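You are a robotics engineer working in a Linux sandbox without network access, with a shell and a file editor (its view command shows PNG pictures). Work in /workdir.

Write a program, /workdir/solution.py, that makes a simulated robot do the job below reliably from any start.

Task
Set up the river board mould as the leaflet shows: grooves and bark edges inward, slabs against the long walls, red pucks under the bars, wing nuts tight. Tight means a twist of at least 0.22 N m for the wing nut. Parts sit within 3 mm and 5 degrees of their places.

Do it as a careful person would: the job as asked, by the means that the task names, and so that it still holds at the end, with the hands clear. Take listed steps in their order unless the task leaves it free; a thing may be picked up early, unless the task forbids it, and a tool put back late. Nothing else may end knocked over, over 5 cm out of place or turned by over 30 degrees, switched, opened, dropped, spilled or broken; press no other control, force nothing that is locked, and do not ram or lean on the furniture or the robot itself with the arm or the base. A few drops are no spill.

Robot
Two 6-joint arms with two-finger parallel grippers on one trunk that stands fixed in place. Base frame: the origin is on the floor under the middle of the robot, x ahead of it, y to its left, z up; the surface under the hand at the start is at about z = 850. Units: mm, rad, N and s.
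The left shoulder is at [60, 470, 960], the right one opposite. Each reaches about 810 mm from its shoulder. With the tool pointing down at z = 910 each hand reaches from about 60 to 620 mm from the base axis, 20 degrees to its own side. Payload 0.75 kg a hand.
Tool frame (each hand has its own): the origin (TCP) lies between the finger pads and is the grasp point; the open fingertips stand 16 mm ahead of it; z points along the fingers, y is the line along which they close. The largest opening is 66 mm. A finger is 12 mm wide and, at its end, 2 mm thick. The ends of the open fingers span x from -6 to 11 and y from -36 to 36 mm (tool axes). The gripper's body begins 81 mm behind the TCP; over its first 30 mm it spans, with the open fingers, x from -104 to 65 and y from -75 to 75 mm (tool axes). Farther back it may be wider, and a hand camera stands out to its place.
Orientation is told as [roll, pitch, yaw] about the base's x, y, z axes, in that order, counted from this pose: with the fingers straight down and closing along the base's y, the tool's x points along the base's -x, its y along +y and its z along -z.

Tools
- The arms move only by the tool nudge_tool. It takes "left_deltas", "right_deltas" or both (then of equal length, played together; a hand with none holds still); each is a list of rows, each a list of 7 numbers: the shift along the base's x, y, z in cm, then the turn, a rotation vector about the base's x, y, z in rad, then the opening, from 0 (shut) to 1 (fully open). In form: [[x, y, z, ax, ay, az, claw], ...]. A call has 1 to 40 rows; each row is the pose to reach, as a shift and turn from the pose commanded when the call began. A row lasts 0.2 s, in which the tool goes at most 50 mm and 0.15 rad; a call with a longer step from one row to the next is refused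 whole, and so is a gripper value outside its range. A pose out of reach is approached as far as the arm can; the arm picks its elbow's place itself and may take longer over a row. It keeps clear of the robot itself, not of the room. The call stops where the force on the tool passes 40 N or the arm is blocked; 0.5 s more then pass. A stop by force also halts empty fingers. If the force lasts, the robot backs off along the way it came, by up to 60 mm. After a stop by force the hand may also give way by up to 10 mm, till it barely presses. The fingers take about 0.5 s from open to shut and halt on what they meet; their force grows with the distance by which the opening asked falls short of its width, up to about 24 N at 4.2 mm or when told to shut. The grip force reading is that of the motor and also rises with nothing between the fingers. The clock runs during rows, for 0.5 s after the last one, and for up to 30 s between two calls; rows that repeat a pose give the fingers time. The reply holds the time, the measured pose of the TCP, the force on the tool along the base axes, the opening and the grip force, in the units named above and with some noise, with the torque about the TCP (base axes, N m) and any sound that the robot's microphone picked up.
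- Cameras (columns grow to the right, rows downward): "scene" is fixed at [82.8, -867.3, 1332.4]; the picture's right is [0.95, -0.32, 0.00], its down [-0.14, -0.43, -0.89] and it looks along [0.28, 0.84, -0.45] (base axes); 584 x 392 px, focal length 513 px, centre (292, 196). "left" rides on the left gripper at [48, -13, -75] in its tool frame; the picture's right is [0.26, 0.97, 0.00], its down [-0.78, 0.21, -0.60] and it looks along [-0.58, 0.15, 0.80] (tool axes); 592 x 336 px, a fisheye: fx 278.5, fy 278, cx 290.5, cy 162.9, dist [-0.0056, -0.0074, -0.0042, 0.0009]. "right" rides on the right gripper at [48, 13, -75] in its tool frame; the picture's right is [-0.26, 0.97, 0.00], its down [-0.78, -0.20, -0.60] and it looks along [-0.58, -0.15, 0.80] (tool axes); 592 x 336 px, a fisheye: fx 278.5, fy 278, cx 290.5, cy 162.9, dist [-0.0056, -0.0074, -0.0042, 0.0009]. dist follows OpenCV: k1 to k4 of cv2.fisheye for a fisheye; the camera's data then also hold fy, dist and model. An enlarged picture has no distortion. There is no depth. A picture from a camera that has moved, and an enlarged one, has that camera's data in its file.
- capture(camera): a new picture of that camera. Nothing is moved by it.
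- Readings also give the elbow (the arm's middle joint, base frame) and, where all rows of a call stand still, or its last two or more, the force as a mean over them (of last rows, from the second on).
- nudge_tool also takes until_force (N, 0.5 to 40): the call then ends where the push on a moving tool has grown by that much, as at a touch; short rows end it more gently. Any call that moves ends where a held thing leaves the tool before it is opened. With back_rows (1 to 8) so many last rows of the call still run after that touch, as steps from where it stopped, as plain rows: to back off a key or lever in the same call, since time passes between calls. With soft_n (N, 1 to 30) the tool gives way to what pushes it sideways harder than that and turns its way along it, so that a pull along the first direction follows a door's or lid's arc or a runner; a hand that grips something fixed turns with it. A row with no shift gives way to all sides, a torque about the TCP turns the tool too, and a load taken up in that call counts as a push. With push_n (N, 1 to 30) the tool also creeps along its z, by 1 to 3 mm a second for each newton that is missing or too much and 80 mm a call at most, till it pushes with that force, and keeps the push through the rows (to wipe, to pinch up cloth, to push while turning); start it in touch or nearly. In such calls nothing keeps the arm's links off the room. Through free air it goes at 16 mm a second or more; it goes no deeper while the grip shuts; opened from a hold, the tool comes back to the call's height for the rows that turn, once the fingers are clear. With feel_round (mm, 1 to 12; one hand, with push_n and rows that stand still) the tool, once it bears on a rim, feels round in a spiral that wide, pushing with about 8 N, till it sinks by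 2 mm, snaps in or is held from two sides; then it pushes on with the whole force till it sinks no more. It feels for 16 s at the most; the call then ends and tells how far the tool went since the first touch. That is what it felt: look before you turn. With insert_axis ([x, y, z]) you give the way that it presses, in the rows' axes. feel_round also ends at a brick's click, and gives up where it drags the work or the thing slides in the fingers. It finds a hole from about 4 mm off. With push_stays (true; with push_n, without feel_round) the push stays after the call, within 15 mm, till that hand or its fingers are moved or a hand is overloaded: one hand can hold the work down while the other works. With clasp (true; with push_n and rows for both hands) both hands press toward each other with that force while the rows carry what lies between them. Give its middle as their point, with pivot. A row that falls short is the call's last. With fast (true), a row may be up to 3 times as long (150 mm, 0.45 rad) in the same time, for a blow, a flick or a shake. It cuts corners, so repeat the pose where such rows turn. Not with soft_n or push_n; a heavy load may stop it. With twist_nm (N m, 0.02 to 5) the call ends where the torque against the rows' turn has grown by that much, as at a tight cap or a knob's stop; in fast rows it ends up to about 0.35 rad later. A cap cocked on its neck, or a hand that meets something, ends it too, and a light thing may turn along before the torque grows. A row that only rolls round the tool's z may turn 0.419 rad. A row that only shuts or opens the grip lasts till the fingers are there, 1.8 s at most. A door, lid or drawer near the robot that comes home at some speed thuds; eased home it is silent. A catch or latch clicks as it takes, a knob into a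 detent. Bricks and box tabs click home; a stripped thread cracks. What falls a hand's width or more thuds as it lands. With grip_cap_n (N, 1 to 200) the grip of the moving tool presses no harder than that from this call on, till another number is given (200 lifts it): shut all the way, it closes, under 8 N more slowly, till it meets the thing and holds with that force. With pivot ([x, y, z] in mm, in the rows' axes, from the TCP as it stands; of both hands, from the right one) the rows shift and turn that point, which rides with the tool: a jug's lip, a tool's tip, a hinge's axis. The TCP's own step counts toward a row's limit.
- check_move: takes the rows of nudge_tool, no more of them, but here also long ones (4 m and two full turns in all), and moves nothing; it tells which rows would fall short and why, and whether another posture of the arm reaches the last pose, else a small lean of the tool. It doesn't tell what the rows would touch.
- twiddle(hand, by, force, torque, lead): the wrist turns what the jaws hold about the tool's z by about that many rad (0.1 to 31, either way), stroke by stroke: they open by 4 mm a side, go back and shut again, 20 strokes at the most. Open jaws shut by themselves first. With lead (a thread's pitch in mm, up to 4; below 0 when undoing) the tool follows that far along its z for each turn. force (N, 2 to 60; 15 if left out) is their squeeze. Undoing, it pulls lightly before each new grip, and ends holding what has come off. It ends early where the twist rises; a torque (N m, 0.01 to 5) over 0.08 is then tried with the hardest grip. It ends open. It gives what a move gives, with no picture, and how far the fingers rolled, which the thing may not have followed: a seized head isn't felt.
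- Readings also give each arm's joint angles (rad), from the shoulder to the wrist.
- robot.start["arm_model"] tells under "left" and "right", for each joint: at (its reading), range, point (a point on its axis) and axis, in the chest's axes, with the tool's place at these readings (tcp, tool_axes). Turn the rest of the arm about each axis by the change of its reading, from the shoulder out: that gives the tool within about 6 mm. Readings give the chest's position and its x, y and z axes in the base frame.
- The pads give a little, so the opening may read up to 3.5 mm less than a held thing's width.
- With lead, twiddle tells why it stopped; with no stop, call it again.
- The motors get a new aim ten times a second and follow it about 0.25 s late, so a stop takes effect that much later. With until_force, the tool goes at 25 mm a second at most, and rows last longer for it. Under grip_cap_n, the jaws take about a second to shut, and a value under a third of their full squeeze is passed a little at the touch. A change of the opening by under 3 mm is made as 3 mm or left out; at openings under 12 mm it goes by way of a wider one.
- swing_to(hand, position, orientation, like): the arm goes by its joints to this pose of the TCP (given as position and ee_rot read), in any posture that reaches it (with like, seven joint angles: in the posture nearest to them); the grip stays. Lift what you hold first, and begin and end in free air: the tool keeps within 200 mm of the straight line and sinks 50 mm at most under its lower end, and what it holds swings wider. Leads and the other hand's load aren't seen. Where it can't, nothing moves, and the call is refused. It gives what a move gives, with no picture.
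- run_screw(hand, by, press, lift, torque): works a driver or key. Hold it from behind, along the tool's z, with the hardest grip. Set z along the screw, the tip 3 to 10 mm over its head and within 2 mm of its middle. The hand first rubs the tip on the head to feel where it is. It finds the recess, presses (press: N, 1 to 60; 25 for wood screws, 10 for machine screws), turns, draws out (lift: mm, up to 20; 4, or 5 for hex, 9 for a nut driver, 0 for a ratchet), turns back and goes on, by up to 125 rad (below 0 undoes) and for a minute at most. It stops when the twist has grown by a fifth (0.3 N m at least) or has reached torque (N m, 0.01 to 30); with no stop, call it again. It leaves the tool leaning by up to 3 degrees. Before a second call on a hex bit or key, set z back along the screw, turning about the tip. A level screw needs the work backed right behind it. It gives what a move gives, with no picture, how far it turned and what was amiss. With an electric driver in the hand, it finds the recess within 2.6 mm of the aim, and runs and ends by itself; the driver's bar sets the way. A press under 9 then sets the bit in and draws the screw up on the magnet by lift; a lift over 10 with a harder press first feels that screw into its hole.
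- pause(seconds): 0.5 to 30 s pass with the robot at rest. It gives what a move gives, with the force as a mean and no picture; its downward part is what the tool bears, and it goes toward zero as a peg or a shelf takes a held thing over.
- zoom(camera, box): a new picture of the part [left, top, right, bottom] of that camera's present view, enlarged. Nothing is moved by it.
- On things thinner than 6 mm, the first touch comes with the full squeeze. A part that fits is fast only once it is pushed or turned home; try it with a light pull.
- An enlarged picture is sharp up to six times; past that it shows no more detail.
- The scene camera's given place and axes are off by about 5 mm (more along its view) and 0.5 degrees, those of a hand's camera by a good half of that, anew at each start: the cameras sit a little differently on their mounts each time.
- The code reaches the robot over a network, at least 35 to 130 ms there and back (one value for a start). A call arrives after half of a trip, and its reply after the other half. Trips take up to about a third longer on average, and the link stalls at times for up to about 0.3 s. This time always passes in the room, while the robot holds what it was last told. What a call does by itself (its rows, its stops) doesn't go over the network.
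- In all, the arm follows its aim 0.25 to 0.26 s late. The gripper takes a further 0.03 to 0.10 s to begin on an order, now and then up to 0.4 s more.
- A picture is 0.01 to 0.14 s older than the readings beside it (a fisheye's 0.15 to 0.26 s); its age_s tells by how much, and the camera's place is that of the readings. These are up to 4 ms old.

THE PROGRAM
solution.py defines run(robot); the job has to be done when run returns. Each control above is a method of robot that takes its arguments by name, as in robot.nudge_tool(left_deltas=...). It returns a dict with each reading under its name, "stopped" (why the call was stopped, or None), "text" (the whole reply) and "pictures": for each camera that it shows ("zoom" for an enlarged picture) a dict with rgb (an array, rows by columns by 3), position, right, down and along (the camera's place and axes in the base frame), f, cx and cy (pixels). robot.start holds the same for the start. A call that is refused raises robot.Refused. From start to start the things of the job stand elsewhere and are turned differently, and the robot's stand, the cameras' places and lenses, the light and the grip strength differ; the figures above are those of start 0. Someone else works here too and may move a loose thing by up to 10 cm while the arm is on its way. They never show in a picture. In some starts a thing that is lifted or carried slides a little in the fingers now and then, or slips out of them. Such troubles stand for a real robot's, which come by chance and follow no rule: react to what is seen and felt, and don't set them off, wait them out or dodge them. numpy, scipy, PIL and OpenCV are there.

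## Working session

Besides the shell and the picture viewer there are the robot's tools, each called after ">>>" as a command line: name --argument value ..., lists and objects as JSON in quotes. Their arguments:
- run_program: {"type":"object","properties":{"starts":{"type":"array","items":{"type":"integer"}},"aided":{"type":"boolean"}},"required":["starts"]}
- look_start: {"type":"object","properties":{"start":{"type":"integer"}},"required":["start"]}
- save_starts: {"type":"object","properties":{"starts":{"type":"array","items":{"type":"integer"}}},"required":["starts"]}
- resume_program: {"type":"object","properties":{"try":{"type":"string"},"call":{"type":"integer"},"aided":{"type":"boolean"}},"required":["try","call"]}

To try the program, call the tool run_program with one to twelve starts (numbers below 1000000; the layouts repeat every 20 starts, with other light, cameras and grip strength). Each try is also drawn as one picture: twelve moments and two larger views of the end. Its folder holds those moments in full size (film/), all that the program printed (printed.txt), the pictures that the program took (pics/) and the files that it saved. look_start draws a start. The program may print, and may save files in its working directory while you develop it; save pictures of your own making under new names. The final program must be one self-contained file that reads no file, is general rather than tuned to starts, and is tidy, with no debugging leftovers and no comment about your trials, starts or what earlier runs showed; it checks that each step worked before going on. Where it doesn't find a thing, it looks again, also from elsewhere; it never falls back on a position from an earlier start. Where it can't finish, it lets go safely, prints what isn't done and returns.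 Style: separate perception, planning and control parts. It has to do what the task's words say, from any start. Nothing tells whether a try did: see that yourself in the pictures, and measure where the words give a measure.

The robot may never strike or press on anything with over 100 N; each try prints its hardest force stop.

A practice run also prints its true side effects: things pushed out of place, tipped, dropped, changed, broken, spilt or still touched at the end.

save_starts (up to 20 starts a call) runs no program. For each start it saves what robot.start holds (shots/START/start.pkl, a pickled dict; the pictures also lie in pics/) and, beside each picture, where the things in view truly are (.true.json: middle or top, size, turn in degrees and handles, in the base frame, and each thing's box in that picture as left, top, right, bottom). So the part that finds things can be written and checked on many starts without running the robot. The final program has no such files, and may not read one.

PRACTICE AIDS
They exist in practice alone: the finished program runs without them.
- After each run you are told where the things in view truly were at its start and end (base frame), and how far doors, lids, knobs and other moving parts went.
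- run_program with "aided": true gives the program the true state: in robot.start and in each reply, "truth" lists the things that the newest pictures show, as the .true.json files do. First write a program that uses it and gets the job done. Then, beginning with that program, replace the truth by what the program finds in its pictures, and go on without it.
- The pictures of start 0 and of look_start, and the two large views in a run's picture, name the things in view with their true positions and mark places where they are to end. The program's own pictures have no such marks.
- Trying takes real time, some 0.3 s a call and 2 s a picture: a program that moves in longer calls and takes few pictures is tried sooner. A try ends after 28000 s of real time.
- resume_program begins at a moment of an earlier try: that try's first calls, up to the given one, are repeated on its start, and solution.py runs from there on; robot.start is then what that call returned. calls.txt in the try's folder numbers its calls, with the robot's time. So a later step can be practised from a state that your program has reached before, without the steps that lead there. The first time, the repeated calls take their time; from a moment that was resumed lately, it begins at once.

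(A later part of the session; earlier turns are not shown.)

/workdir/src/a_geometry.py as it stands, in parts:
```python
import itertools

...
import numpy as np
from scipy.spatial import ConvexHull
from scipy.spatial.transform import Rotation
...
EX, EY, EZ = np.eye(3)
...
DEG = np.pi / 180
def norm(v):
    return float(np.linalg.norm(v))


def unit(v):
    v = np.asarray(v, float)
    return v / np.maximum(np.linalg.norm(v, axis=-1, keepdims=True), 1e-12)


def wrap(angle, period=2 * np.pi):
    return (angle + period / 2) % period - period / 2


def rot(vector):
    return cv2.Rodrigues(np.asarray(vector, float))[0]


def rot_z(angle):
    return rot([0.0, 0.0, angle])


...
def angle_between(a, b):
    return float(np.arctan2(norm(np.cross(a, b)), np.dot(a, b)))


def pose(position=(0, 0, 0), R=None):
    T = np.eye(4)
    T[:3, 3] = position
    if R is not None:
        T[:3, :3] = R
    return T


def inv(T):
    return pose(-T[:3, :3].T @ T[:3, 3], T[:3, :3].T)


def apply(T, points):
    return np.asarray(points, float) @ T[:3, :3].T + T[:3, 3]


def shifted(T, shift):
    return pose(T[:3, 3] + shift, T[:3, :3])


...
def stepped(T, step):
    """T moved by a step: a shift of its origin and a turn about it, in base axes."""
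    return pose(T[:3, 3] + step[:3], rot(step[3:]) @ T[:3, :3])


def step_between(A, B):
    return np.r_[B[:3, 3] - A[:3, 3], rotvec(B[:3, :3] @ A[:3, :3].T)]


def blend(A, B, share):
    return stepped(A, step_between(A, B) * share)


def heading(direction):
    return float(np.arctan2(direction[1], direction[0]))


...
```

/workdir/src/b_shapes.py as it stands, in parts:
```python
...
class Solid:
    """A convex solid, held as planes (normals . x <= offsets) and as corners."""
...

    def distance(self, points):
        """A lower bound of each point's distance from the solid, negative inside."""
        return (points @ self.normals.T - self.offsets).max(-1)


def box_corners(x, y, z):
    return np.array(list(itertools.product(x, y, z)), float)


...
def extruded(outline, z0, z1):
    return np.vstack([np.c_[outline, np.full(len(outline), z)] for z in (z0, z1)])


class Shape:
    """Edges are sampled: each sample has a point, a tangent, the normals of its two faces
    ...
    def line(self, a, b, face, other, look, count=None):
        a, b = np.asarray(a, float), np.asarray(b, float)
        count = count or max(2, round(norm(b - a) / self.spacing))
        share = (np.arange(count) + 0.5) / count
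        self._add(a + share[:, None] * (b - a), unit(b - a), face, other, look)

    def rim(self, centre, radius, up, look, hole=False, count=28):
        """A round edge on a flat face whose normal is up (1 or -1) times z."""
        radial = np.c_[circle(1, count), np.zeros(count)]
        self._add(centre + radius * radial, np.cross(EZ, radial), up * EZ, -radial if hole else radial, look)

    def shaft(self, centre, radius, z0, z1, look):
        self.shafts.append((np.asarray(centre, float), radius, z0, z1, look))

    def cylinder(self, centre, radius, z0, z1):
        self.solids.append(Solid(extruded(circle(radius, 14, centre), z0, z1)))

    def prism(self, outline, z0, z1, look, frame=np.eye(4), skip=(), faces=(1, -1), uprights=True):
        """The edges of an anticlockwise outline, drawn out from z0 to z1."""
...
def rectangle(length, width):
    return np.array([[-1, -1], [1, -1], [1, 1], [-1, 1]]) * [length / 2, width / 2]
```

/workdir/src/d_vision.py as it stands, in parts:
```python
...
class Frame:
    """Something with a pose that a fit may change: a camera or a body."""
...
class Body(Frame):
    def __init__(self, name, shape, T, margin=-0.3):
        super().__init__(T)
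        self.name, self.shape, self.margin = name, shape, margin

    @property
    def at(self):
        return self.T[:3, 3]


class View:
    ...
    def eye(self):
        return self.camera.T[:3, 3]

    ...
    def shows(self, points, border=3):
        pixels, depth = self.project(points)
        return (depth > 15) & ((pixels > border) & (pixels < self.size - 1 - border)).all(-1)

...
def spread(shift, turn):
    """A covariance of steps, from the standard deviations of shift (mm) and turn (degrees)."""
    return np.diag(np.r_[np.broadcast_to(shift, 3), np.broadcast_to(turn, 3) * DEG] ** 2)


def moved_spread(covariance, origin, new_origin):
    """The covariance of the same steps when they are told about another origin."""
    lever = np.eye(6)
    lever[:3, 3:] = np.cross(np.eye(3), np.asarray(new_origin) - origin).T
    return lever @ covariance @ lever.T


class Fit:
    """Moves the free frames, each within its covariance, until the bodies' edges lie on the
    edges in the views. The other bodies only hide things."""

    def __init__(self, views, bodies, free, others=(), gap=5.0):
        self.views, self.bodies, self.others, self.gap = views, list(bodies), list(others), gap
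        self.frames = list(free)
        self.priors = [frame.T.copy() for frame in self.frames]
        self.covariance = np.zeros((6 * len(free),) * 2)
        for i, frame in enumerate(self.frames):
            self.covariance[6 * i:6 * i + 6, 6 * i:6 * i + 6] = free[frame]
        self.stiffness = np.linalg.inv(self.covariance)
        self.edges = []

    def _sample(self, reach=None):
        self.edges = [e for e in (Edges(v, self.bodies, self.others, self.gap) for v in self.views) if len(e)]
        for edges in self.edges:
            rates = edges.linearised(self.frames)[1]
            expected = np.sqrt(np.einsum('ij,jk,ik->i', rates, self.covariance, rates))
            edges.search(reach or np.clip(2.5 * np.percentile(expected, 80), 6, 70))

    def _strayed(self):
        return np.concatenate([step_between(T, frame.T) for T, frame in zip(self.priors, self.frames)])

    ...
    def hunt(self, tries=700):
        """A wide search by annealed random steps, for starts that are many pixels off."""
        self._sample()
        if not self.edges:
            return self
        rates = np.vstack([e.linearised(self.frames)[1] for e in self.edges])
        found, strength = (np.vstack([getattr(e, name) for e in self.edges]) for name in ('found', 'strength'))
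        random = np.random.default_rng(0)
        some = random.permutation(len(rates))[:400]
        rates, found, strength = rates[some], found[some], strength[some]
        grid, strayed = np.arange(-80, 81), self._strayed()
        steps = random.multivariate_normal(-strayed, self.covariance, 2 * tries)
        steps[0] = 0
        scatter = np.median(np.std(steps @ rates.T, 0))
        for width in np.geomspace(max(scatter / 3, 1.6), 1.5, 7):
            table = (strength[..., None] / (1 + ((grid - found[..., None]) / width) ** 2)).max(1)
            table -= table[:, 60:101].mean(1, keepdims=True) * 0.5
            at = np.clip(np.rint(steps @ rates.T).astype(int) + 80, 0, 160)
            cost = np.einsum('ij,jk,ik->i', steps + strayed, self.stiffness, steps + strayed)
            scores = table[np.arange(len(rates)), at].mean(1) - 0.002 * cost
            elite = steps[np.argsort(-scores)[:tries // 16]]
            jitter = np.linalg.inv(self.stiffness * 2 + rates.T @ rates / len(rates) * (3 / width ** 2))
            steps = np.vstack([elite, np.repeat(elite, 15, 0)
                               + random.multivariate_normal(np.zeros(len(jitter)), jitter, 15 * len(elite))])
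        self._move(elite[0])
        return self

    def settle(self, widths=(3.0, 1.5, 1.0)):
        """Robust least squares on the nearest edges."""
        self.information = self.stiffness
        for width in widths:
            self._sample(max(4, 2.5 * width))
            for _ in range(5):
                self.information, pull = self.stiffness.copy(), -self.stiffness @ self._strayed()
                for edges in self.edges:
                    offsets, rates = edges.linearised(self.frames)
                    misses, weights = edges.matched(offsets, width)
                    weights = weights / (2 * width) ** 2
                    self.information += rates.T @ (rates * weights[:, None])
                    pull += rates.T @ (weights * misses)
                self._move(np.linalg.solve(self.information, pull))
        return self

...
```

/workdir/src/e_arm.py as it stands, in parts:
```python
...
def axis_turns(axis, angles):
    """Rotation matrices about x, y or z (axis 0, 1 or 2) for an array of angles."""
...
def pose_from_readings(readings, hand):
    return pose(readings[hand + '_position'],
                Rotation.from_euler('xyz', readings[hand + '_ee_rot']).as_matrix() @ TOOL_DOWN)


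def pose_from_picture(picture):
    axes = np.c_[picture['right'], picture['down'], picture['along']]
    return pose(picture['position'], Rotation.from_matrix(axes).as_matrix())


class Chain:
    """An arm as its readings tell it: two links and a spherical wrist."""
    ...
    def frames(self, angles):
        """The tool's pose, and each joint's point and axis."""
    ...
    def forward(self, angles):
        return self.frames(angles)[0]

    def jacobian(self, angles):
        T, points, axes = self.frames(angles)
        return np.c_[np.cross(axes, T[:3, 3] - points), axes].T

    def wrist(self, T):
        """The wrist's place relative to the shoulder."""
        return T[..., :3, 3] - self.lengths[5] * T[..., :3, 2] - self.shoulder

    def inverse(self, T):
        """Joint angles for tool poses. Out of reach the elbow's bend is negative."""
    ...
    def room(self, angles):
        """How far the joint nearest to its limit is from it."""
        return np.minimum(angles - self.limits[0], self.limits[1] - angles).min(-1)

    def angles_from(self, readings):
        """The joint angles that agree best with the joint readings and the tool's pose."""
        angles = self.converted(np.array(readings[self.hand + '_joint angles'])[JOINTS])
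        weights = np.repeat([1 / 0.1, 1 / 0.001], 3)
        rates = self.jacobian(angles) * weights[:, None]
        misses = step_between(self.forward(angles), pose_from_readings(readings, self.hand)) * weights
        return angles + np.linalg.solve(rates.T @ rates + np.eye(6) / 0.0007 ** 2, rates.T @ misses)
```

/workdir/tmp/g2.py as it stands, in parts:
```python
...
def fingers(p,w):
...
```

View /workdir/tmp/a.png

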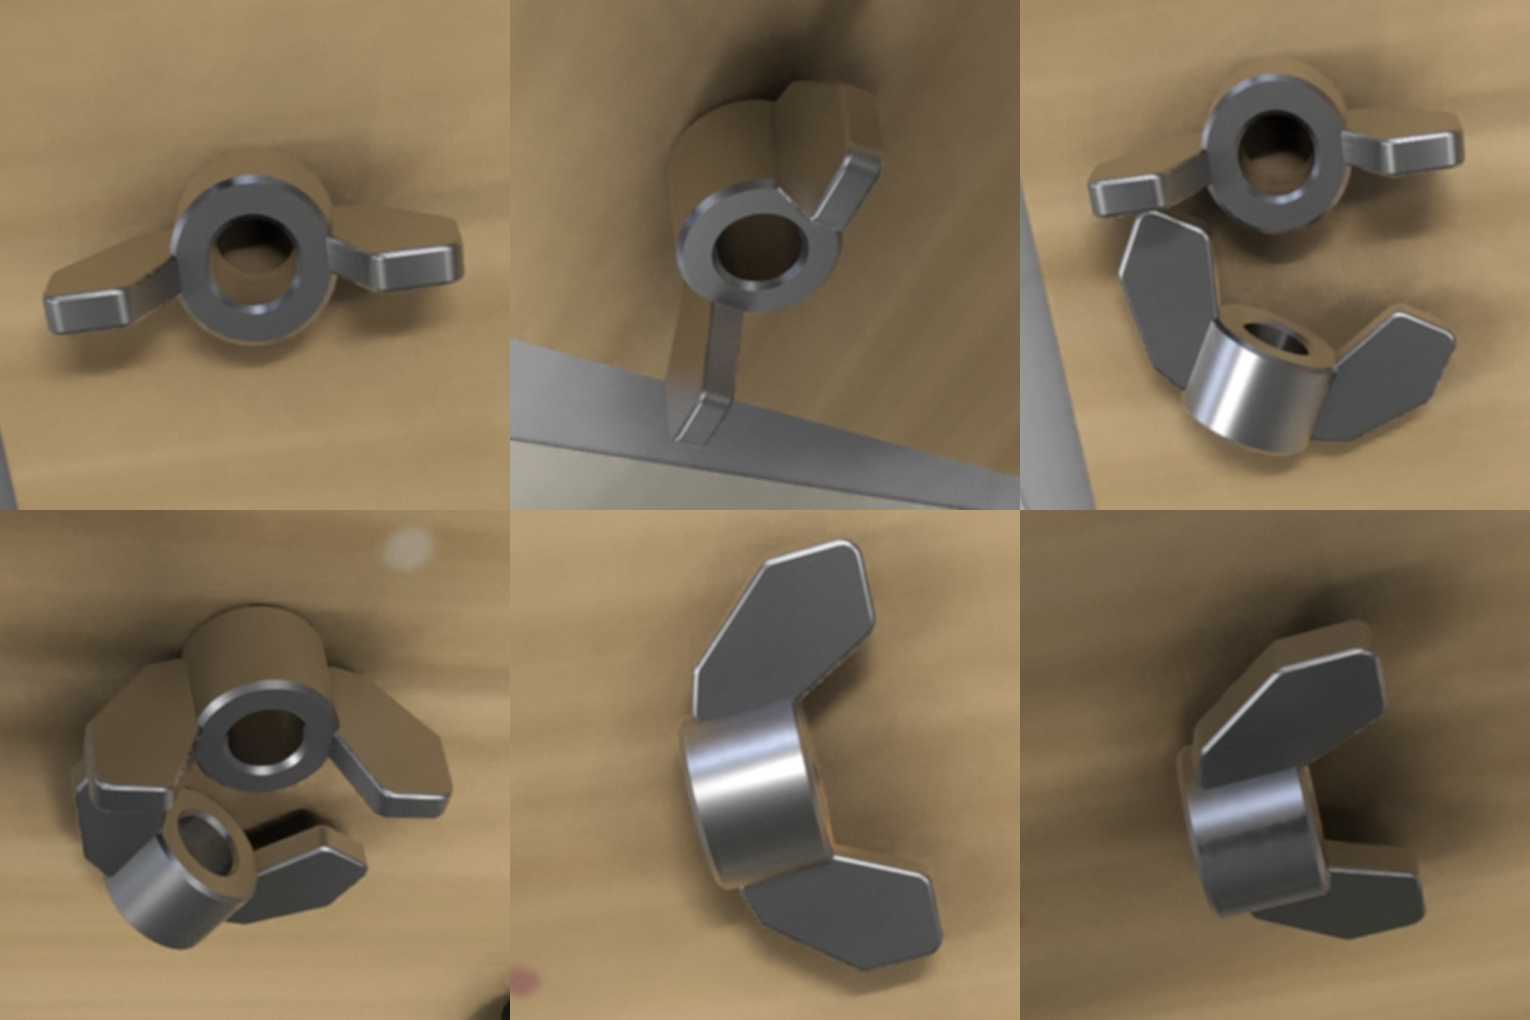

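```bash
cd /workdir; python3 - <<'E'
import re
s=open('src/d_vision.py').read()
a=s.index('class Fit:'); b=s.index('    def _sample(self')
s=s[:a]+'''class Fit:
    """Moves the free frames, within their joint covariance, until the bodies' edges lie on the
    edges in the views. The other bodies only hide things."""

    def __init__(self, views, bodies, frames, covariance, others=(), gap=5.0):
        self.views, self.bodies, self.others, self.gap = views, list(bodies), list(others), gap
        self.frames, self.covariance = list(frames), covariance
        self.priors = [frame.T.copy() for frame in self.frames]
        self.information = self.stiffness = np.linalg.inv(covariance)
        self.edges = []

'''+s[b:]
s=s.replace('_strayed','strayed').replace("        self.information = self.stiffness\n        for width","        for width")
a=s.index('def moved_spread'); b=s.index('class Fit:')
s=s[:a]+'''def lever(origin, new_origin):
    """Takes a step that is told about one origin to the same step told about another."""
    matrix = np.eye(6)
    matrix[:3, 3:] = np.cross(np.eye(3), np.asarray(new_origin) - origin).T
    return matrix


def own_axes(T):
    """Takes a step that is told in the axes of T to the same step in base axes."""
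    return block_diag(T[:3, :3], T[:3, :3])


'''+s[b:]
open('src/d_vision.py','w').write(s)
s=open('src/a_geometry.py').read()
s=s.replace("from scipy.spatial import ConvexHull","from scipy.linalg import block_diag\nfrom scipy.spatial import ConvexHull")
open('src/a_geometry.py','w').write(s)
E
cat > src/c_parts.py <<'E'
from b_shapes import *
# ======================================================================================
# The kit. In the mould's frame the origin is the middle of the plate's top, x runs along
# the long walls and y points away from the robot. A part's origin is the middle of its foot.
# ======================================================================================

ANY, DARK, WHITE, METAL, RED, HOLE = range(6)

TABLE_Z, BOARD_THICKNESS, PLATE_HEIGHT = 850.0, 12.0, 17.0
PLATE = (340.0, 210.0, 15.0)
STUD_X, STUD_Y, STUD_TOP, STUD_RADIUS = 80.0, 87.5, 74.0, 3.9
STUDS = [np.array([x, y, STUD_TOP]) for y in (STUD_Y, -STUD_Y) for x in (-STUD_X, STUD_X)]
LONG_WALL = (340.0, 25.0, 40.0)
GROOVE = (139.5, 160.5, 6.5)
END_WALL = (162.0, 20.0, 40.0)
BAR = (209.6, 27.6, 16.0)
PUCK_RADIUS, PUCK_HEIGHT = 14.9, 14.0
WASHER_RADIUS, WASHER_HEIGHT = 11.7, 2.0
HUB_RADIUS, HUB_HEIGHT, WING_THICKNESS = 8.0, 12.0, 3.5
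WING = [(7.0, 1.5), (11.5, 2.0), (21.0, 12.5), (20.5, 20.0), (13.5, 20.5), (7.0, 12.0)]


def plate_shape(size=PLATE, top=STUD_TOP, sx=STUD_X, sy=STUD_Y, radius=STUD_RADIUS, face=2.85, inset=0.3):
    shape = Shape(5.0)
    length, width, height = size
    shape.prism(rectangle(length, width), -height, -inset, DARK, uprights=False)
    shape.solids.append(Solid(extruded(rectangle(length, width), -height, -inset)))
    for x, y in itertools.product((-sx, sx), (-sy, sy)):
        shape.shaft((x, y), radius, 10, top - 20, ANY)
        shape.shaft((x, y), radius, top - 18, top - 1.5, METAL)
        shape.rim((x, y, top), face, 1, ANY, count=20)
        shape.cylinder((x, y), radius, 0, top - 1)
    return shape


def long_wall_shape(size=LONG_WALL, groove=GROOVE, hole=4.45, sx=STUD_X):
    """The grooves are on the +y side."""
    shape = Shape(4.0)
    (x, y), height, (a, b, depth) = (size[0] / 2, size[1] / 2), size[2], groove
    shape.prism([(-x, -y), (x, -y), (x, y), (b, y), (b, y - depth), (a, y - depth), (a, y),
                 (-a, y), (-a, y - depth), (-b, y - depth), (-b, y), (-x, y)], 0, height, WHITE)
    for side in (-1, 1):
        shape.rim((side * sx, 0, height), hole, 1, HOLE, hole=True, count=20)
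    for xs, ys in (((-x, x), (-y, y - depth)), ((-a, a), (0, y)), ((b, x), (0, y)), ((-x, -b), (0, y))):
        shape.solids.append(Solid(box_corners(xs, ys, (0, height))))
    return shape


def block_shape(size, look):
    shape = Shape(3.0)
    shape.prism(rectangle(*size[:2]), 0, size[2], look)
    shape.solids.append(Solid(extruded(rectangle(*size[:2]), 0, size[2])))
    return shape


def bar_shape(size=BAR, hole=4.9, sy=STUD_Y):
    shape = block_shape(size, METAL)
    for side in (-1, 1):
        shape.rim((side * sy, 0, size[2]), hole, 1, HOLE, hole=True, count=20)
    return shape


def disc_shape(radius, height, look, bore=None):
    shape = Shape(2.0)
    shape.rim((0, 0, height), radius, 1, look, count=40)
    shape.rim((0, 0, 0), radius, -1, look, count=40)
    if bore:
        shape.rim((0, 0, height), bore, 1, HOLE, hole=True, count=20)
    else:
        shape.shaft((0, 0), radius, 0, height, look)
    shape.cylinder((0, 0), radius, 0, height)
    return shape


def nut_shape(radius=HUB_RADIUS, height=HUB_HEIGHT, wing=WING, thickness=WING_THICKNESS, bore=4.2, top=7.6):
    """The wings lie along x."""
    shape = Shape(1.2)
    shape.rim((0, 0, height), top, 1, METAL, count=32)
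    shape.rim((0, 0, height), bore, 1, ANY, hole=True, count=20)
    shape.rim((0, 0, 0), radius, -1, METAL, count=32)
    shape.shaft((0, 0), (radius + top) / 2, 0.5, height - 0.5, METAL)
    shape.cylinder((0, 0), top, 0, height)
    for turn in (0, np.pi):
        frame = pose(R=rot_z(turn) @ rot(EX * np.pi / 2))
        shape.prism(wing, -thickness / 2, thickness / 2, METAL, frame, skip=(len(wing) - 1,))
        shape.solids.append(Solid(apply(frame, extruded(np.array(wing), -thickness / 2, thickness / 2))))
    return shape


# The gripper, in the tool's frame. A finger is a wedge that touches with its tip.
TIP = np.array([3.8, 0.0, 16.0])
FULL_OPENING = 66.0
GRIPPER_BODY = [box_corners((-30, 24), (-77, 77), (-108, -80)), box_corners((-42, 18), (-24, 24), (-160, -100)),
                np.vstack([box_corners((-115, -68), (-24, 24), (-135, -102)), box_corners((-60, -30), (-24, 24), (-155, -125))]),
                box_corners((-28, 28), (-38, 38), (-230, -150))]


@functools.lru_cache(maxsize=None)
def gripper_shape(opening):
    shape = Shape(1.5)
    for side in (-1, 1):
        def points(rows):
            return np.array([(x, side * (opening / 2 + y), z) for x, y, z in rows])

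        tip = points([(8.8, -0.15, 16), (-1.25, -0.15, 16), (8.8, 1.8, 16), (-1.25, 1.8, 16)])
        root = points([(17.7, 4.3, -29), (-17.35, 4.3, -29), (17.7, 21.55, -29), (-17.35, 21.55, -29)])
        inner, outer = unit([0, -side * 45, -4.45]), unit([0, side * 45, 19.75])
        shape.line(tip[0], tip[1], inner, EZ, DARK)
        shape.line(tip[1], root[1], inner, unit([-45, 0, 16.1]), DARK)
        shape.line(tip[2], root[2], unit([45, 0, 8.9]), outer, DARK)
        knuckle = points([(x, y, z) for x, z in ((17.7, -29), (-17.35, -29), (27, -47), (27, -57), (-30, -55),
                                                 (18, -82), (-26, -82)) for y in (4.3, 27)])
        shape.solids += [Solid(np.vstack([tip, root])), Solid(knuckle)]
    shape.solids += [Solid(corners) for corners in GRIPPER_BODY]
    return shape
E
sed -i 's/^import itertools/import functools\nimport itertools/' src/a_geometry.py
cat > src/f_scene.py <<'E'
from e_arm import *
# ======================================================================================
# Perception 2: one Kalman filter over the errors of both arms and the poses of all parts
# ======================================================================================


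class Hand:
    """Where an arm's tool and camera truly are: its chain, corrected by estimated errors."""

    JOINT, BASE, WRIST, MOUNT, DRIFT = (slice(a, b) for a, b in ((0, 22), (22, 25), (25, 31), (31, 37), (37, 43)))
    DRIFT_SPREAD = spread(0.35, 0.1)
    PRIOR = block_diag(np.diag((np.r_[1, 1, 1, 2.5, 2.5, 2.5, [0.25] * 6, 0.1, 0.2, 0.4, 0.4, 0.08, 0.15, 0.6, 0.6,
                                      0.25, 0.25] * DEG) ** 2),
                       np.eye(3) * 3.0 ** 2, spread(1.5, 1.0), spread(2.5, 0.3), DRIFT_SPREAD)

    def __init__(self, start, name):
        self.name, self.chain = name, Chain(start, name)
        self.errors = np.zeros(len(self.PRIOR))
        self.given_mount = inv(pose_from_readings(start, name)) @ pose_from_picture(start['pictures'][name])
        self.lens = start['pictures'][name]
        self.part = None
        self.read(start)
        self.drift_angles = self.angles

    def read(self, readings):
        self.angles = self.chain.angles_from(readings)
        self.opening = readings[self.name + '_width']

    def shift(self, step):
        self.errors = self.errors + step

    def _joint_terms(self, angles):
        """What the joints' errors grow with: offsets, angles, own weight, the load, and play in the wrist."""
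        T, points, axes = self.chain.frames(angles)

        def torques(mass, centre, last):
            return np.einsum('ij,ij->i', np.cross(centre - points, -EZ), axes) * (np.arange(6) <= last) * mass * 0.00981

        own = torques(0.8, points[1:3].mean(0), 1) + torques(0.8, points[2:5:2].mean(0), 2) \
            + torques(0.9, apply(T, (-10, 0, -110)), 5)
        load = torques(self.part.kind.mass, apply(T, self.part.grip[:3, 3]), 5) if self.part else np.zeros(6)
        return np.c_[np.eye(6), np.diag(angles - self.chain.home), np.diag(own - [0, 6, 4, 0, 0, 0])[:, 1:5],
                     np.diag(load)[:, 1:5], np.diag(np.tanh((own + load) / 0.1))[:, 3:5]]

    def fade(self, angles):
        """How much of the error that the last picture left unexplained still holds at these angles."""
        return np.exp(-norm(angles - self.drift_angles) / 0.5)

    def tool_at(self, angles):
        T = self.chain.forward(angles + self._joint_terms(angles) @ self.errors[self.JOINT])
        T = T @ stepped(np.eye(4), self.errors[self.WRIST])
        return stepped(shifted(T, self.errors[self.BASE]), self.errors[self.DRIFT] * self.fade(angles))

    def tool_rates(self, angles):
        terms = self._joint_terms(angles)
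        joints = self.chain.jacobian(angles + terms @ self.errors[self.JOINT]) @ terms
        return np.c_[joints, np.eye(6, 3), own_axes(self.tool_at(angles)), np.zeros((6, 6)), np.eye(6) * self.fade(angles)]

    def angles_for(self, T):
        """The joint readings at which the tool is truly at T."""
        angles = self.chain.inverse(T)
        for _ in range(3):
            angles = self.chain.inverse(T @ inv(self.tool_at(angles)) @ self.chain.forward(angles))
        return angles

    @property
    def tool(self):
        return self.tool_at(self.angles)

    @property
    def mount(self):
        return stepped(self.given_mount, self.errors[self.MOUNT])

    def gripper(self, T=None, opening=None):
        opening = self.opening if opening is None else opening
        return Body('gripper', gripper_shape(round(max(opening, 0), 1)), self.tool if T is None else T)


class Part(Body):
    """A thing of the kit. While a hand holds it, grip is its pose in that tool's frame."""

    def __init__(self, kind, T):
        super().__init__(kind.name, kind.shape, T)
        self.kind, self.hand, self.grip, self.place = kind, None, None, None

    def shift(self, step):
        if self.hand:
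            self.grip = stepped(self.grip, step)
        else:
            self.T = stepped(self.T, step)


class Shot(View):
    """A picture of a hand's camera, with the joint angles at which it was taken."""

    def __init__(self, hand, picture):
        super().__init__(picture, Frame(np.eye(4)))
        self.hand, self.opening = hand, hand.opening
        self.angles = hand.chain.inverse(pose_from_picture(picture) @ inv(hand.given_mount))
        self.refresh()

    def refresh(self):
        tool = self.hand.tool_at(self.angles)
        self.camera.T = tool @ self.hand.mount
        self.screens = [self.hand.gripper(tool, self.opening)]
        return self


class Scene:
    def __init__(self, start):
        self.blocks, self.covariance = {}, np.zeros((0, 0))
        self.hands = [Hand(start, name) for name in ('left', 'right')]
        for hand in self.hands:
            self.reset(hand, Hand.PRIOR)
        self.parts = []

    def reset(self, thing, covariance):
        """Forget what was known about a thing's error, or take a new thing in."""
        if thing not in self.blocks:
            self.blocks[thing] = slice(len(self.covariance), len(self.covariance) + len(covariance))
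            self.covariance = block_diag(self.covariance, covariance)
        block = self.blocks[thing]
        self.covariance[block], self.covariance[:, block] = 0, 0
        self.covariance[block, block] = covariance

    def loosen(self, part, covariance):
        """Allow for an unknown step of a part, told in base axes."""
        axes = own_axes(part.hand.tool) if part.hand else np.eye(6)
        self.covariance[self.blocks[part], self.blocks[part]] += axes.T @ covariance @ axes

    def add(self, part, covariance):
        self.parts.append(part)
        self.reset(part, covariance)
        return part

    def _tool_rates(self, hand, origin):
        rates = np.zeros((6, len(self.covariance)))
        rates[:, self.blocks[hand]] = lever(hand.tool[:3, 3], origin) @ hand.tool_rates(hand.angles)
        return rates

    def _part_rates(self, part):
        rates = self._tool_rates(part.hand, part.at) if part.hand else np.zeros((6, len(self.covariance)))
        rates[:, self.blocks[part]] = own_axes(part.hand.tool) if part.hand else np.eye(6)
        return rates

    def _redefine(self, part, rates):
        change = np.eye(len(self.covariance))
        change[self.blocks[part]] = rates
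        self.covariance = change @ self.covariance @ change.T

    def attach(self, part, hand):
        self._redefine(part, own_axes(hand.tool).T @ (self._part_rates(part) - self._tool_rates(hand, part.at)))
        part.grip = inv(hand.tool) @ part.T
        part.hand, hand.part = hand, part

    def detach(self, part):
        self.follow_hands()
        self._redefine(part, self._part_rates(part))
        part.hand.part = None
        part.hand = part.grip = None

    def follow_hands(self):
        for hand in self.hands:
            if hand.part:
                hand.part.T = hand.tool @ hand.part.grip

    def _renew_drift(self, hand):
        fade, start = hand.fade(hand.angles), self.blocks[hand].start
        block = slice(start + Hand.DRIFT.start, start + Hand.DRIFT.stop)
        self.covariance[block] *= fade
        self.covariance[:, block] *= fade
        self.covariance[block, block] += (1 - fade ** 2) * Hand.DRIFT_SPREAD
        hand.errors[Hand.DRIFT] *= fade
        hand.drift_angles = hand.angles

    def fit(self, shot, parts=None, fingers=False, wide=False):
        """Fit a shot to the parts and the fingers. Nothing changes until the fit is accepted."""
        hand = shot.hand
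        hand.angles = shot.angles
        self._renew_drift(hand)
        self.follow_hands()
        shot.refresh()
        parts = [p for p in (self.parts if parts is None else parts) if shot.shows(apply(p.T, p.shape.cloud)).any()]
        twins = [Body(p.name, p.shape, p.T) for p in parts]
        rates = [self._tool_rates(hand, shot.eye)] + [self._part_rates(p) for p in parts]
        start = self.blocks[hand].start
        rates[0][:, start + Hand.MOUNT.start:start + Hand.MOUNT.stop] = own_axes(hand.tool)
        if fingers:
            twins.append(shot.screens.pop())
            rates.append(self._tool_rates(hand, twins[-1].at))
        rates = np.vstack(rates)
        flaws = block_diag(spread(0.02, 0.01), *[spread(0.12, 0.12 / max(b.shape.radius, 20) / DEG) for b in twins])
        fit = Fit([shot], twins, [shot.camera, *twins], rates @ self.covariance @ rates.T + flaws,
                  [p for p in self.parts if p not in parts])
        fit.gain, fit.twins = self.covariance @ rates.T @ fit.stiffness, dict(zip(parts, twins))
        return (fit.hunt() if wide else fit).settle()

    def accept(self, fit, trust=True):
        """Take a fit's steps over. Without trust they only give a better start for the next fit."""
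        change = fit.gain @ fit.strayed()
        for thing, block in self.blocks.items():
            thing.shift(change[block])
        if trust:
            self.covariance -= fit.gain @ (fit.covariance - np.linalg.inv(fit.information)) @ fit.gain.T
            self.covariance = (self.covariance + self.covariance.T) / 2
        self.follow_hands()
E
python3 - <<'E'
s=open('/workdir/src/b_shapes.py').read()
s=s.replace('''    @property
    def corners(self):
        return np.vstack([solid.corners for solid in self.solids])
''','''    @functools.cached_property
    def corners(self):
        return np.vstack([solid.corners for solid in self.solids])

    @functools.cached_property
    def cloud(self):
        return np.vstack([solid.edge_points(7.0) for solid in self.solids])

    @functools.cached_property
    def centre(self):
        return (self.corners.min(0) + self.corners.max(0)) / 2

    @functools.cached_property
    def radius(self):
        return np.linalg.norm(self.corners - self.centre, axis=1).max()
''')
s=s.replace('''    def distance(self, points):''','''    def edge_points(self, spacing):
        """The corners, and points along the edges between them."""
        on_plane = (np.abs(self.corners @ self.normals.T - self.offsets) < 0.3).astype(int)
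        points = [self.corners]
        for i, j in np.argwhere(np.triu(on_plane @ on_plane.T >= 2, 1)):
            count = int(norm(self.corners[i] - self.corners[j]) / spacing) + 2
            points.append(np.linspace(self.corners[i], self.corners[j], count)[1:-1])
        return np.vstack(points)

    def distance(self, points):''')
open('/workdir/src/b_shapes.py','w').write(s)
E
```

```text
(no output)
```

```bash
cd /workdir; cat > src/j_motion.py <<'E'
from f_scene import *
# ======================================================================================
# Control 1: moving one arm and taking its pictures
# ======================================================================================

DEAD_BAND = np.array([2.5, 17.0, 5.0, 2.5, 5.0, 3.0]) * 1e-3
MOST_ROWS = 40


def paced(chain, path, speed):
    """Rows of joint angles along a path, easing in and out. Speed is the share of a row's limit."""
    path = np.array(path)
    poses = chain.forward(path)
    steps = np.array([step_between(a, b) for a, b in zip(poses, poses[1:])])
    lengths = np.maximum(np.linalg.norm(steps[:, :3], axis=1) / 50, np.linalg.norm(steps[:, 3:], axis=1) / 0.15)
    travelled = np.r_[0, np.cumsum(lengths + 1e-6)]
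    count = int(travelled[-1] / speed) + 1
    pace = np.minimum(np.minimum(np.arange(count + 2), np.arange(count + 2)[::-1]) + 1, 3) if count > 2 else np.ones(count)
    stations = np.cumsum(pace) / pace.sum() * travelled[-1]
    if count > 2 and np.diff(stations).max() > 1.05 * speed:
        return paced(chain, path, speed * 0.9)
    return np.array([np.interp(stations, travelled, column) for column in path.T]).T


class Arm:
    """The joints rest anywhere within a dead band round their command, so the command leads
    each joint by the band on the side that it is to move to."""

    def __init__(self, robot, scene, hand):
        self.robot, self.scene, self.hand, self.chain = robot, scene, hand, hand.chain
        self.command, self.bias, self.side = hand.angles.copy(), np.zeros(6), np.zeros(6)
        self.claw = 1.0
        self.reply = robot.start

    def send(self, commands, claw=None, **options):
        """Play commanded joint angles as rows. Returns why the robot stopped, or None."""
        self.claw = self.claw if claw is None else claw
        for first in range(0, len(commands), MOST_ROWS):
            rows, origin = commands[first:first + MOST_ROWS], self.chain.forward(self.command)
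            deltas = [[*(step_between(origin, T) * np.repeat([0.1, 1], 3)).tolist(), float(self.claw)]
                      for T in self.chain.forward(np.array(rows))]
            self.reply = self.robot.nudge_tool(**{self.hand.name + '_deltas': deltas}, **options)
            for hand in self.scene.hands:
                hand.read(self.reply)
            self.scene.follow_hands()
            self.command = rows[-1] if not self.reply['stopped'] else self.hand.angles + self.bias
            if self.reply['stopped']:
                return self.reply['stopped']
        return None

    def follow(self, rows, free=True, hold=1, **options):
        """Lead the joints through rows of wanted angles. Free moves teach the arm its bias."""
        start, side, commands = self.hand.angles, self.side, []
        turning = start
        for row in rows:
            side = np.where(np.abs(row - turning) > 0.0008, np.sign(row - turning), side)
            turning = np.where(np.abs(row - turning) > 0.0008, row, turning)
            commands.append(row + self.bias + DEAD_BAND * side)
        stopped = self.send(commands + commands[-1:] * hold, **options)
        lead, moved = self.command - self.hand.angles, self.hand.angles - start
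        self.side = np.clip((lead - self.bias) / DEAD_BAND, -1, 1)
        if free and not stopped:
            self.side = np.where((np.abs(moved) > 0.002) & (np.abs(side) == 1), side, self.side)
            self.bias = lead - DEAD_BAND * self.side
        return stopped

    def glide(self, path, speed=0.7, **options):
        """Go along a path of joint angles."""
        path = [self.hand.angles, *path]
        dense = np.vstack([np.linspace(a, b, int(norm(b - a) / 0.05) + 2)[:-1] for a, b in zip(path, path[1:])] + path[-1:])
        return self.follow(paced(self.chain, dense, speed), **options)

    def line(self, T, speed=0.2, **options):
        """Take the tool straight to T."""
        start = self.hand.tool
        count = int(norm(step_between(start, T) * np.repeat([1, 150], 3)) / 15) + 1
        return self.glide([self.hand.angles_for(blend(start, T, (i + 1) / count)) for i in range(count)], speed, **options)

    def set_opening(self, opening, **options):
        return self.send([self.command] * 3, claw=np.clip(opening / FULL_OPENING, 0, 1), **options)

    def shoot(self, points, least=130):
        """An enlarged picture that shows these points, at least so many pixels to each side."""
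        lens, local = self.hand.lens, apply(inv(self.hand.tool @ self.hand.mount), np.atleast_2d(points))
        off_axis = np.arctan2(np.linalg.norm(local[:, :2], axis=1), local[:, 2])
        size = np.array(lens['rgb'].shape[1::-1])
        pixels = np.clip(unit(local[:, :2]) * off_axis[:, None] * lens['f'] + [lens['cx'], lens['cy']],
                         [size[0] * 0.15, 0], [size[0] * 0.85, size[1]])
        middle = (pixels.min(0) + pixels.max(0)) / 2
        half = np.maximum(np.ptp(pixels, axis=0) / 2 + 10, least)
        box = np.r_[np.maximum(middle - half, 0), np.minimum(middle + half, size)]
        reply = self.robot.zoom(camera=self.hand.name, box=box.tolist())
        return Shot(self.hand, reply['pictures']['zoom'])
E
cat > solution.py <<'E'
import sys,os,time,pickle
sys.path.insert(0,'/workdir'); sys.path.insert(0,'/workdir/src')
from j_motion import *
def view_pose(hand,target,distance,yaw,lean):
    R=rot_z(yaw)@rot(-EY*lean)@TOOL_DOWN
    C=pose(R=R)@hand.mount
    ray=C[:3,:3]@unit([0,-0.3,1])
    return shifted(pose(R=R),np.array(target)-ray*distance-C[:3,3])
def run(robot):
    scene=Scene(robot.start); arms=[Arm(robot,scene,h) for h in scene.hands]; out=[]
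    def park(a,s): a.glide([a.chain.inverse(pose((260,s*480,1100),TOOL_DOWN))])
    park(arms[0],1)
    for a,s in ((arms[1],-1),(arms[0],1)):
        for x,y,dist,yaw,lean in [(400,30,320,0,-10),(420,40,300,-75,0),(560,20,310,-20,10),(570,250,320,0,0),(430,200,320,0,-12),(300,200,320,0,-15),(430,330,320,-80,-12),(300,470,320,0,-15),(440,480,320,0,-15),(590,500,320,0,-5),(450,560,320,75,-12)]:
            T=view_pose(a.hand,(x,s*y,865),dist,s*yaw*DEG,lean*DEG); q=a.chain.inverse(T)
            if a.chain.room(q)<0.02: print('skip',s,x,y,q.round(2)); continue
            a.glide([q],hold=2)
            r=robot.zoom(camera=a.hand.name,box=[100,0,492,220])
            out.append((a.hand.name,a.reply[a.hand.name+'_width'],r['pictures']['zoom']))
        park(a,s)
    pickle.dump((robot.start,out),open('survey.pkl','wb'))
E
python3 - <<'E'
import sys,pickle
sys.path.insert(0,'/workdir')
from solution import *
np.set_printoptions(precision=2,suppress=True)
st=pickle.load(open('/workdir/shots/0/start.pkl','rb')); sc=Scene(st); s=-1; h=sc.hands[1]
for x,y,dist,yaw,lean in [(400,30,320,0,-10),(420,40,300,-75,0),(560,20,310,-20,10),(570,250,320,0,0),(430,200,320,0,-12),(300,200,320,0,-15),(430,330,320,-80,-12),(300,470,320,0,-15),(440,480,320,0,-15),(590,500,320,0,-5),(450,560,320,75,-12)]:
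    T=view_pose(h,(x,s*y,865),dist,s*yaw*DEG,lean*DEG); q=h.chain.inverse(T); print(T[:3,3],q,h.chain.room(q))
E
```

```text
[ 383.37  -13.35 1097.49] [ 0.91 -0.52 -0.44  0.17  2.19  1.  ] -0.7123391240682417
[ 392.63  -84.64 1072.26] [ 0.86 -0.72  0.34  0.    1.95 -0.45] 0.07345151832006586
[ 469.76  -36.06 1069.08] [ 0.84 -0.5  -0.25 -0.09  1.91  0.46] -0.5244833669481408
[ 513.25 -233.35 1091.07] [ 0.48 -0.57 -0.02 -0.    2.15  0.48] -0.2904211214746715
[ 421.49 -183.35 1097.93] [ 0.62 -0.77  0.36  0.14  2.15  0.69] 0.04725622387091555
[ 303.69 -183.35 1098.05] [ 0.77 -1.18  1.02  0.19  1.91  0.82] 0.2839308135886718
[ 412.12 -335.49 1097.93] [ 0.45 -1.23  1.07 -0.18  1.84 -0.98] 0.35555925556166246
[ 303.69 -453.35 1098.05] [ 0.06 -1.58  1.5   0.02  1.92  0.06] 0.28248232318132427
[ 443.69 -463.35 1098.05] [ 0.01 -1.09  0.89  0.    2.03  0.02] 0.16513321814977955
[ 553.17 -483.35 1095.15] [-0.03 -0.58 -0.03 -0.    2.24 -0.03] -0.29994050287460206
[ 463.88 -547.47 1097.93] [-0.28 -1.11  0.9   0.19  1.88  1.08] 0.32321137253967924
```

```bash
cd /workdir; cat > src/h_space.py <<'E'
from f_scene import *
# ======================================================================================
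# Planning 1: free space, reach and places to look from
# ======================================================================================


def clearance(a, b, enough=20.0):
    """The gap between two bodies, or enough if it is wider than that."""
    gap = enough
    if norm(apply(a.T, a.shape.centre) - apply(b.T, b.shape.centre)) < a.shape.radius + b.shape.radius + enough:
        for one, other in ((a, b), (b, a)):
            points, corners = apply(inv(other.T) @ one.T, one.shape.cloud), other.shape.corners
            points = points[((points > corners.min(0) - gap) & (points < corners.max(0) + gap)).all(1)]
            if len(points):
                gap = min(gap, *(solid.distance(points).min() for solid in other.shape.solids))
    return gap


def strain(chain, angles):
    """A cost of postures that grows towards the arm's limits, and is infinite beyond them."""
    room = np.minimum(angles - chain.limits[0], chain.limits[1] - angles)
    cost = (np.maximum(1 - room / [0.3, 0.3, 0.45, 0.3, 0.3, 0.3], 0) ** 2 * [1, 1, 3, 1, 1, 1]).sum(-1)
    return np.where(room.min(-1) > [0.03], cost, np.inf)


def viewpoints(hand, target, distance, yaw=None):
    """Joint angles from which the camera sees the target clear of the fingers, the best first.
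    Steep views are preferred, and the tool's yaw is to be near the given one."""
    radial = heading(target - hand.chain.shoulder)
    turns, leans = np.meshgrid(np.arange(-165, 166, 15) * DEG, np.arange(-20, 61, 5) * DEG)
    turns, leans = turns.ravel(), leans.ravel()
    T = np.tile(np.eye(4), (len(turns), 1, 1))
    T[:, :3, :3] = rot_z(radial) @ axis_turns(1, -leans) @ axis_turns(2, turns) @ TOOL_DOWN
    sight = T[:, :3, :3] @ hand.mount[:3, :3] @ unit([0, -0.3, 1])
    T[:, :3, 3] = target - sight * distance - T[:, :3, :3] @ hand.mount[:3, 3]
    angles = hand.chain.inverse(T)
    wanted = radial + wrap(-hand.angles[5]) if yaw is None else yaw
    cost = 4 * np.arccos(-sight[:, 2]) ** 2 + strain(hand.chain, angles) \
        + np.abs(wrap(radial + turns - wanted)) * (0.3 if yaw is None else 3)
    return [angles[i] for i in np.argsort(cost) if np.isfinite(cost[i])]
E
sed -i 's/^from f_scene import/from h_space import/' src/j_motion.py
cat > solution.py <<'E'
import sys,os,time,pickle
sys.path.insert(0,'/workdir'); sys.path.insert(0,'/workdir/src')
from j_motion import *
SURVEY=[(400,40,320,0),(400,40,300,-80),(560,20,300,-60),(580,260,320,0),(440,200,320,0),(300,200,320,0),(430,330,320,-80),(300,470,320,0),(440,480,320,0),(590,500,320,0),(450,560,320,75)]
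def run(robot):
    scene=Scene(robot.start); arms=[Arm(robot,scene,h) for h in scene.hands]; out=[]
    def park(a,s): a.glide([a.chain.inverse(pose((260,s*480,1100),TOOL_DOWN))])
    park(arms[0],1)
    for a,s in ((arms[1],-1),(arms[0],1)):
        for x,y,dist,yaw in SURVEY:
            a.glide(viewpoints(a.hand,np.array([x,s*y,865.]),dist,s*yaw*DEG)[:1],hold=2)
            r=robot.zoom(camera=a.hand.name,box=[100,0,492,220])
            out.append((a.hand.name,a.reply[a.hand.name+'_width'],r['pictures']['zoom']))
        park(a,s)
    pickle.dump((robot.start,out),open('survey.pkl','wb'))
E
python3 - <<'E'
import sys,pickle
sys.path.insert(0,'/workdir')
from solution import *
np.set_printoptions(precision=2,suppress=True)
st=pickle.load(open('/workdir/shots/0/start.pkl','rb')); sc=Scene(st); s=-1; h=sc.hands[1]
for x,y,dist,yaw in SURVEY:
    q=viewpoints(h,np.array([x,s*y,865.]),dist,s*yaw*DEG)[0]; T=h.chain.forward(q); print(T[:3,3],T[:3,2],q,np.degrees(angle_between((T@h.mount)[:3,3]-[x,s*y,865],EZ)).round())
E
```

```text
[ 322.04  -45.9  1085.21] [ 0.11  0.14 -0.98] [ 1.03 -0.97  0.74 -0.02  1.63  1.17] 24.0
[ 366.89 -101.52 1067.03] [ 0.05  0.07 -1.  ] [ 0.87 -1.    0.83  0.    1.65 -0.55] 25.0
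[ 469.8   -99.27 1041.85] [ 0.25  0.23 -0.94] [ 0.74 -0.92  0.83 -0.    1.31 -0.26] 40.0
[ 503.55 -257.65 1085.81] [ 0.08  0.03 -1.  ] [ 0.45 -0.92  0.64 -0.01  1.76  0.33] 24.0
[ 398.13 -177.23 1093.77] [-0.07 -0.05 -1.  ] [ 0.71 -0.96  0.68  0.01  1.94  0.62] 17.0
[ 268.76 -157.03 1092.56] [-0.12 -0.13 -0.98] [ 0.97 -1.19  1.04  0.02  1.9   0.92] 17.0
[ 441.72 -369.21 1095.07] [-0.16 -0.06 -0.98] [ 0.27 -1.11  0.92 -0.02  1.94 -1.15] 15.0
[ 303.71 -453.35 1098.05] [-0.26  0.   -0.97] [ 0.06 -1.58  1.5   0.02  1.92  0.06] 7.0
[ 423.82 -462.91 1097.49] [-0.17  0.   -0.98] [ 0.01 -1.23  1.08  0.01  1.9   0.04] 10.0
[ 534.29 -480.15 1091.07] [-0.  0. -1.] [-0.02 -0.91  0.6  -0.    1.87  0.04] 20.0
[ 468.6  -505.31 1091.42] [-0.08  0.02 -1.  ] [-0.09 -1.12  0.94  0.01  1.84  1.18] 19.0
```

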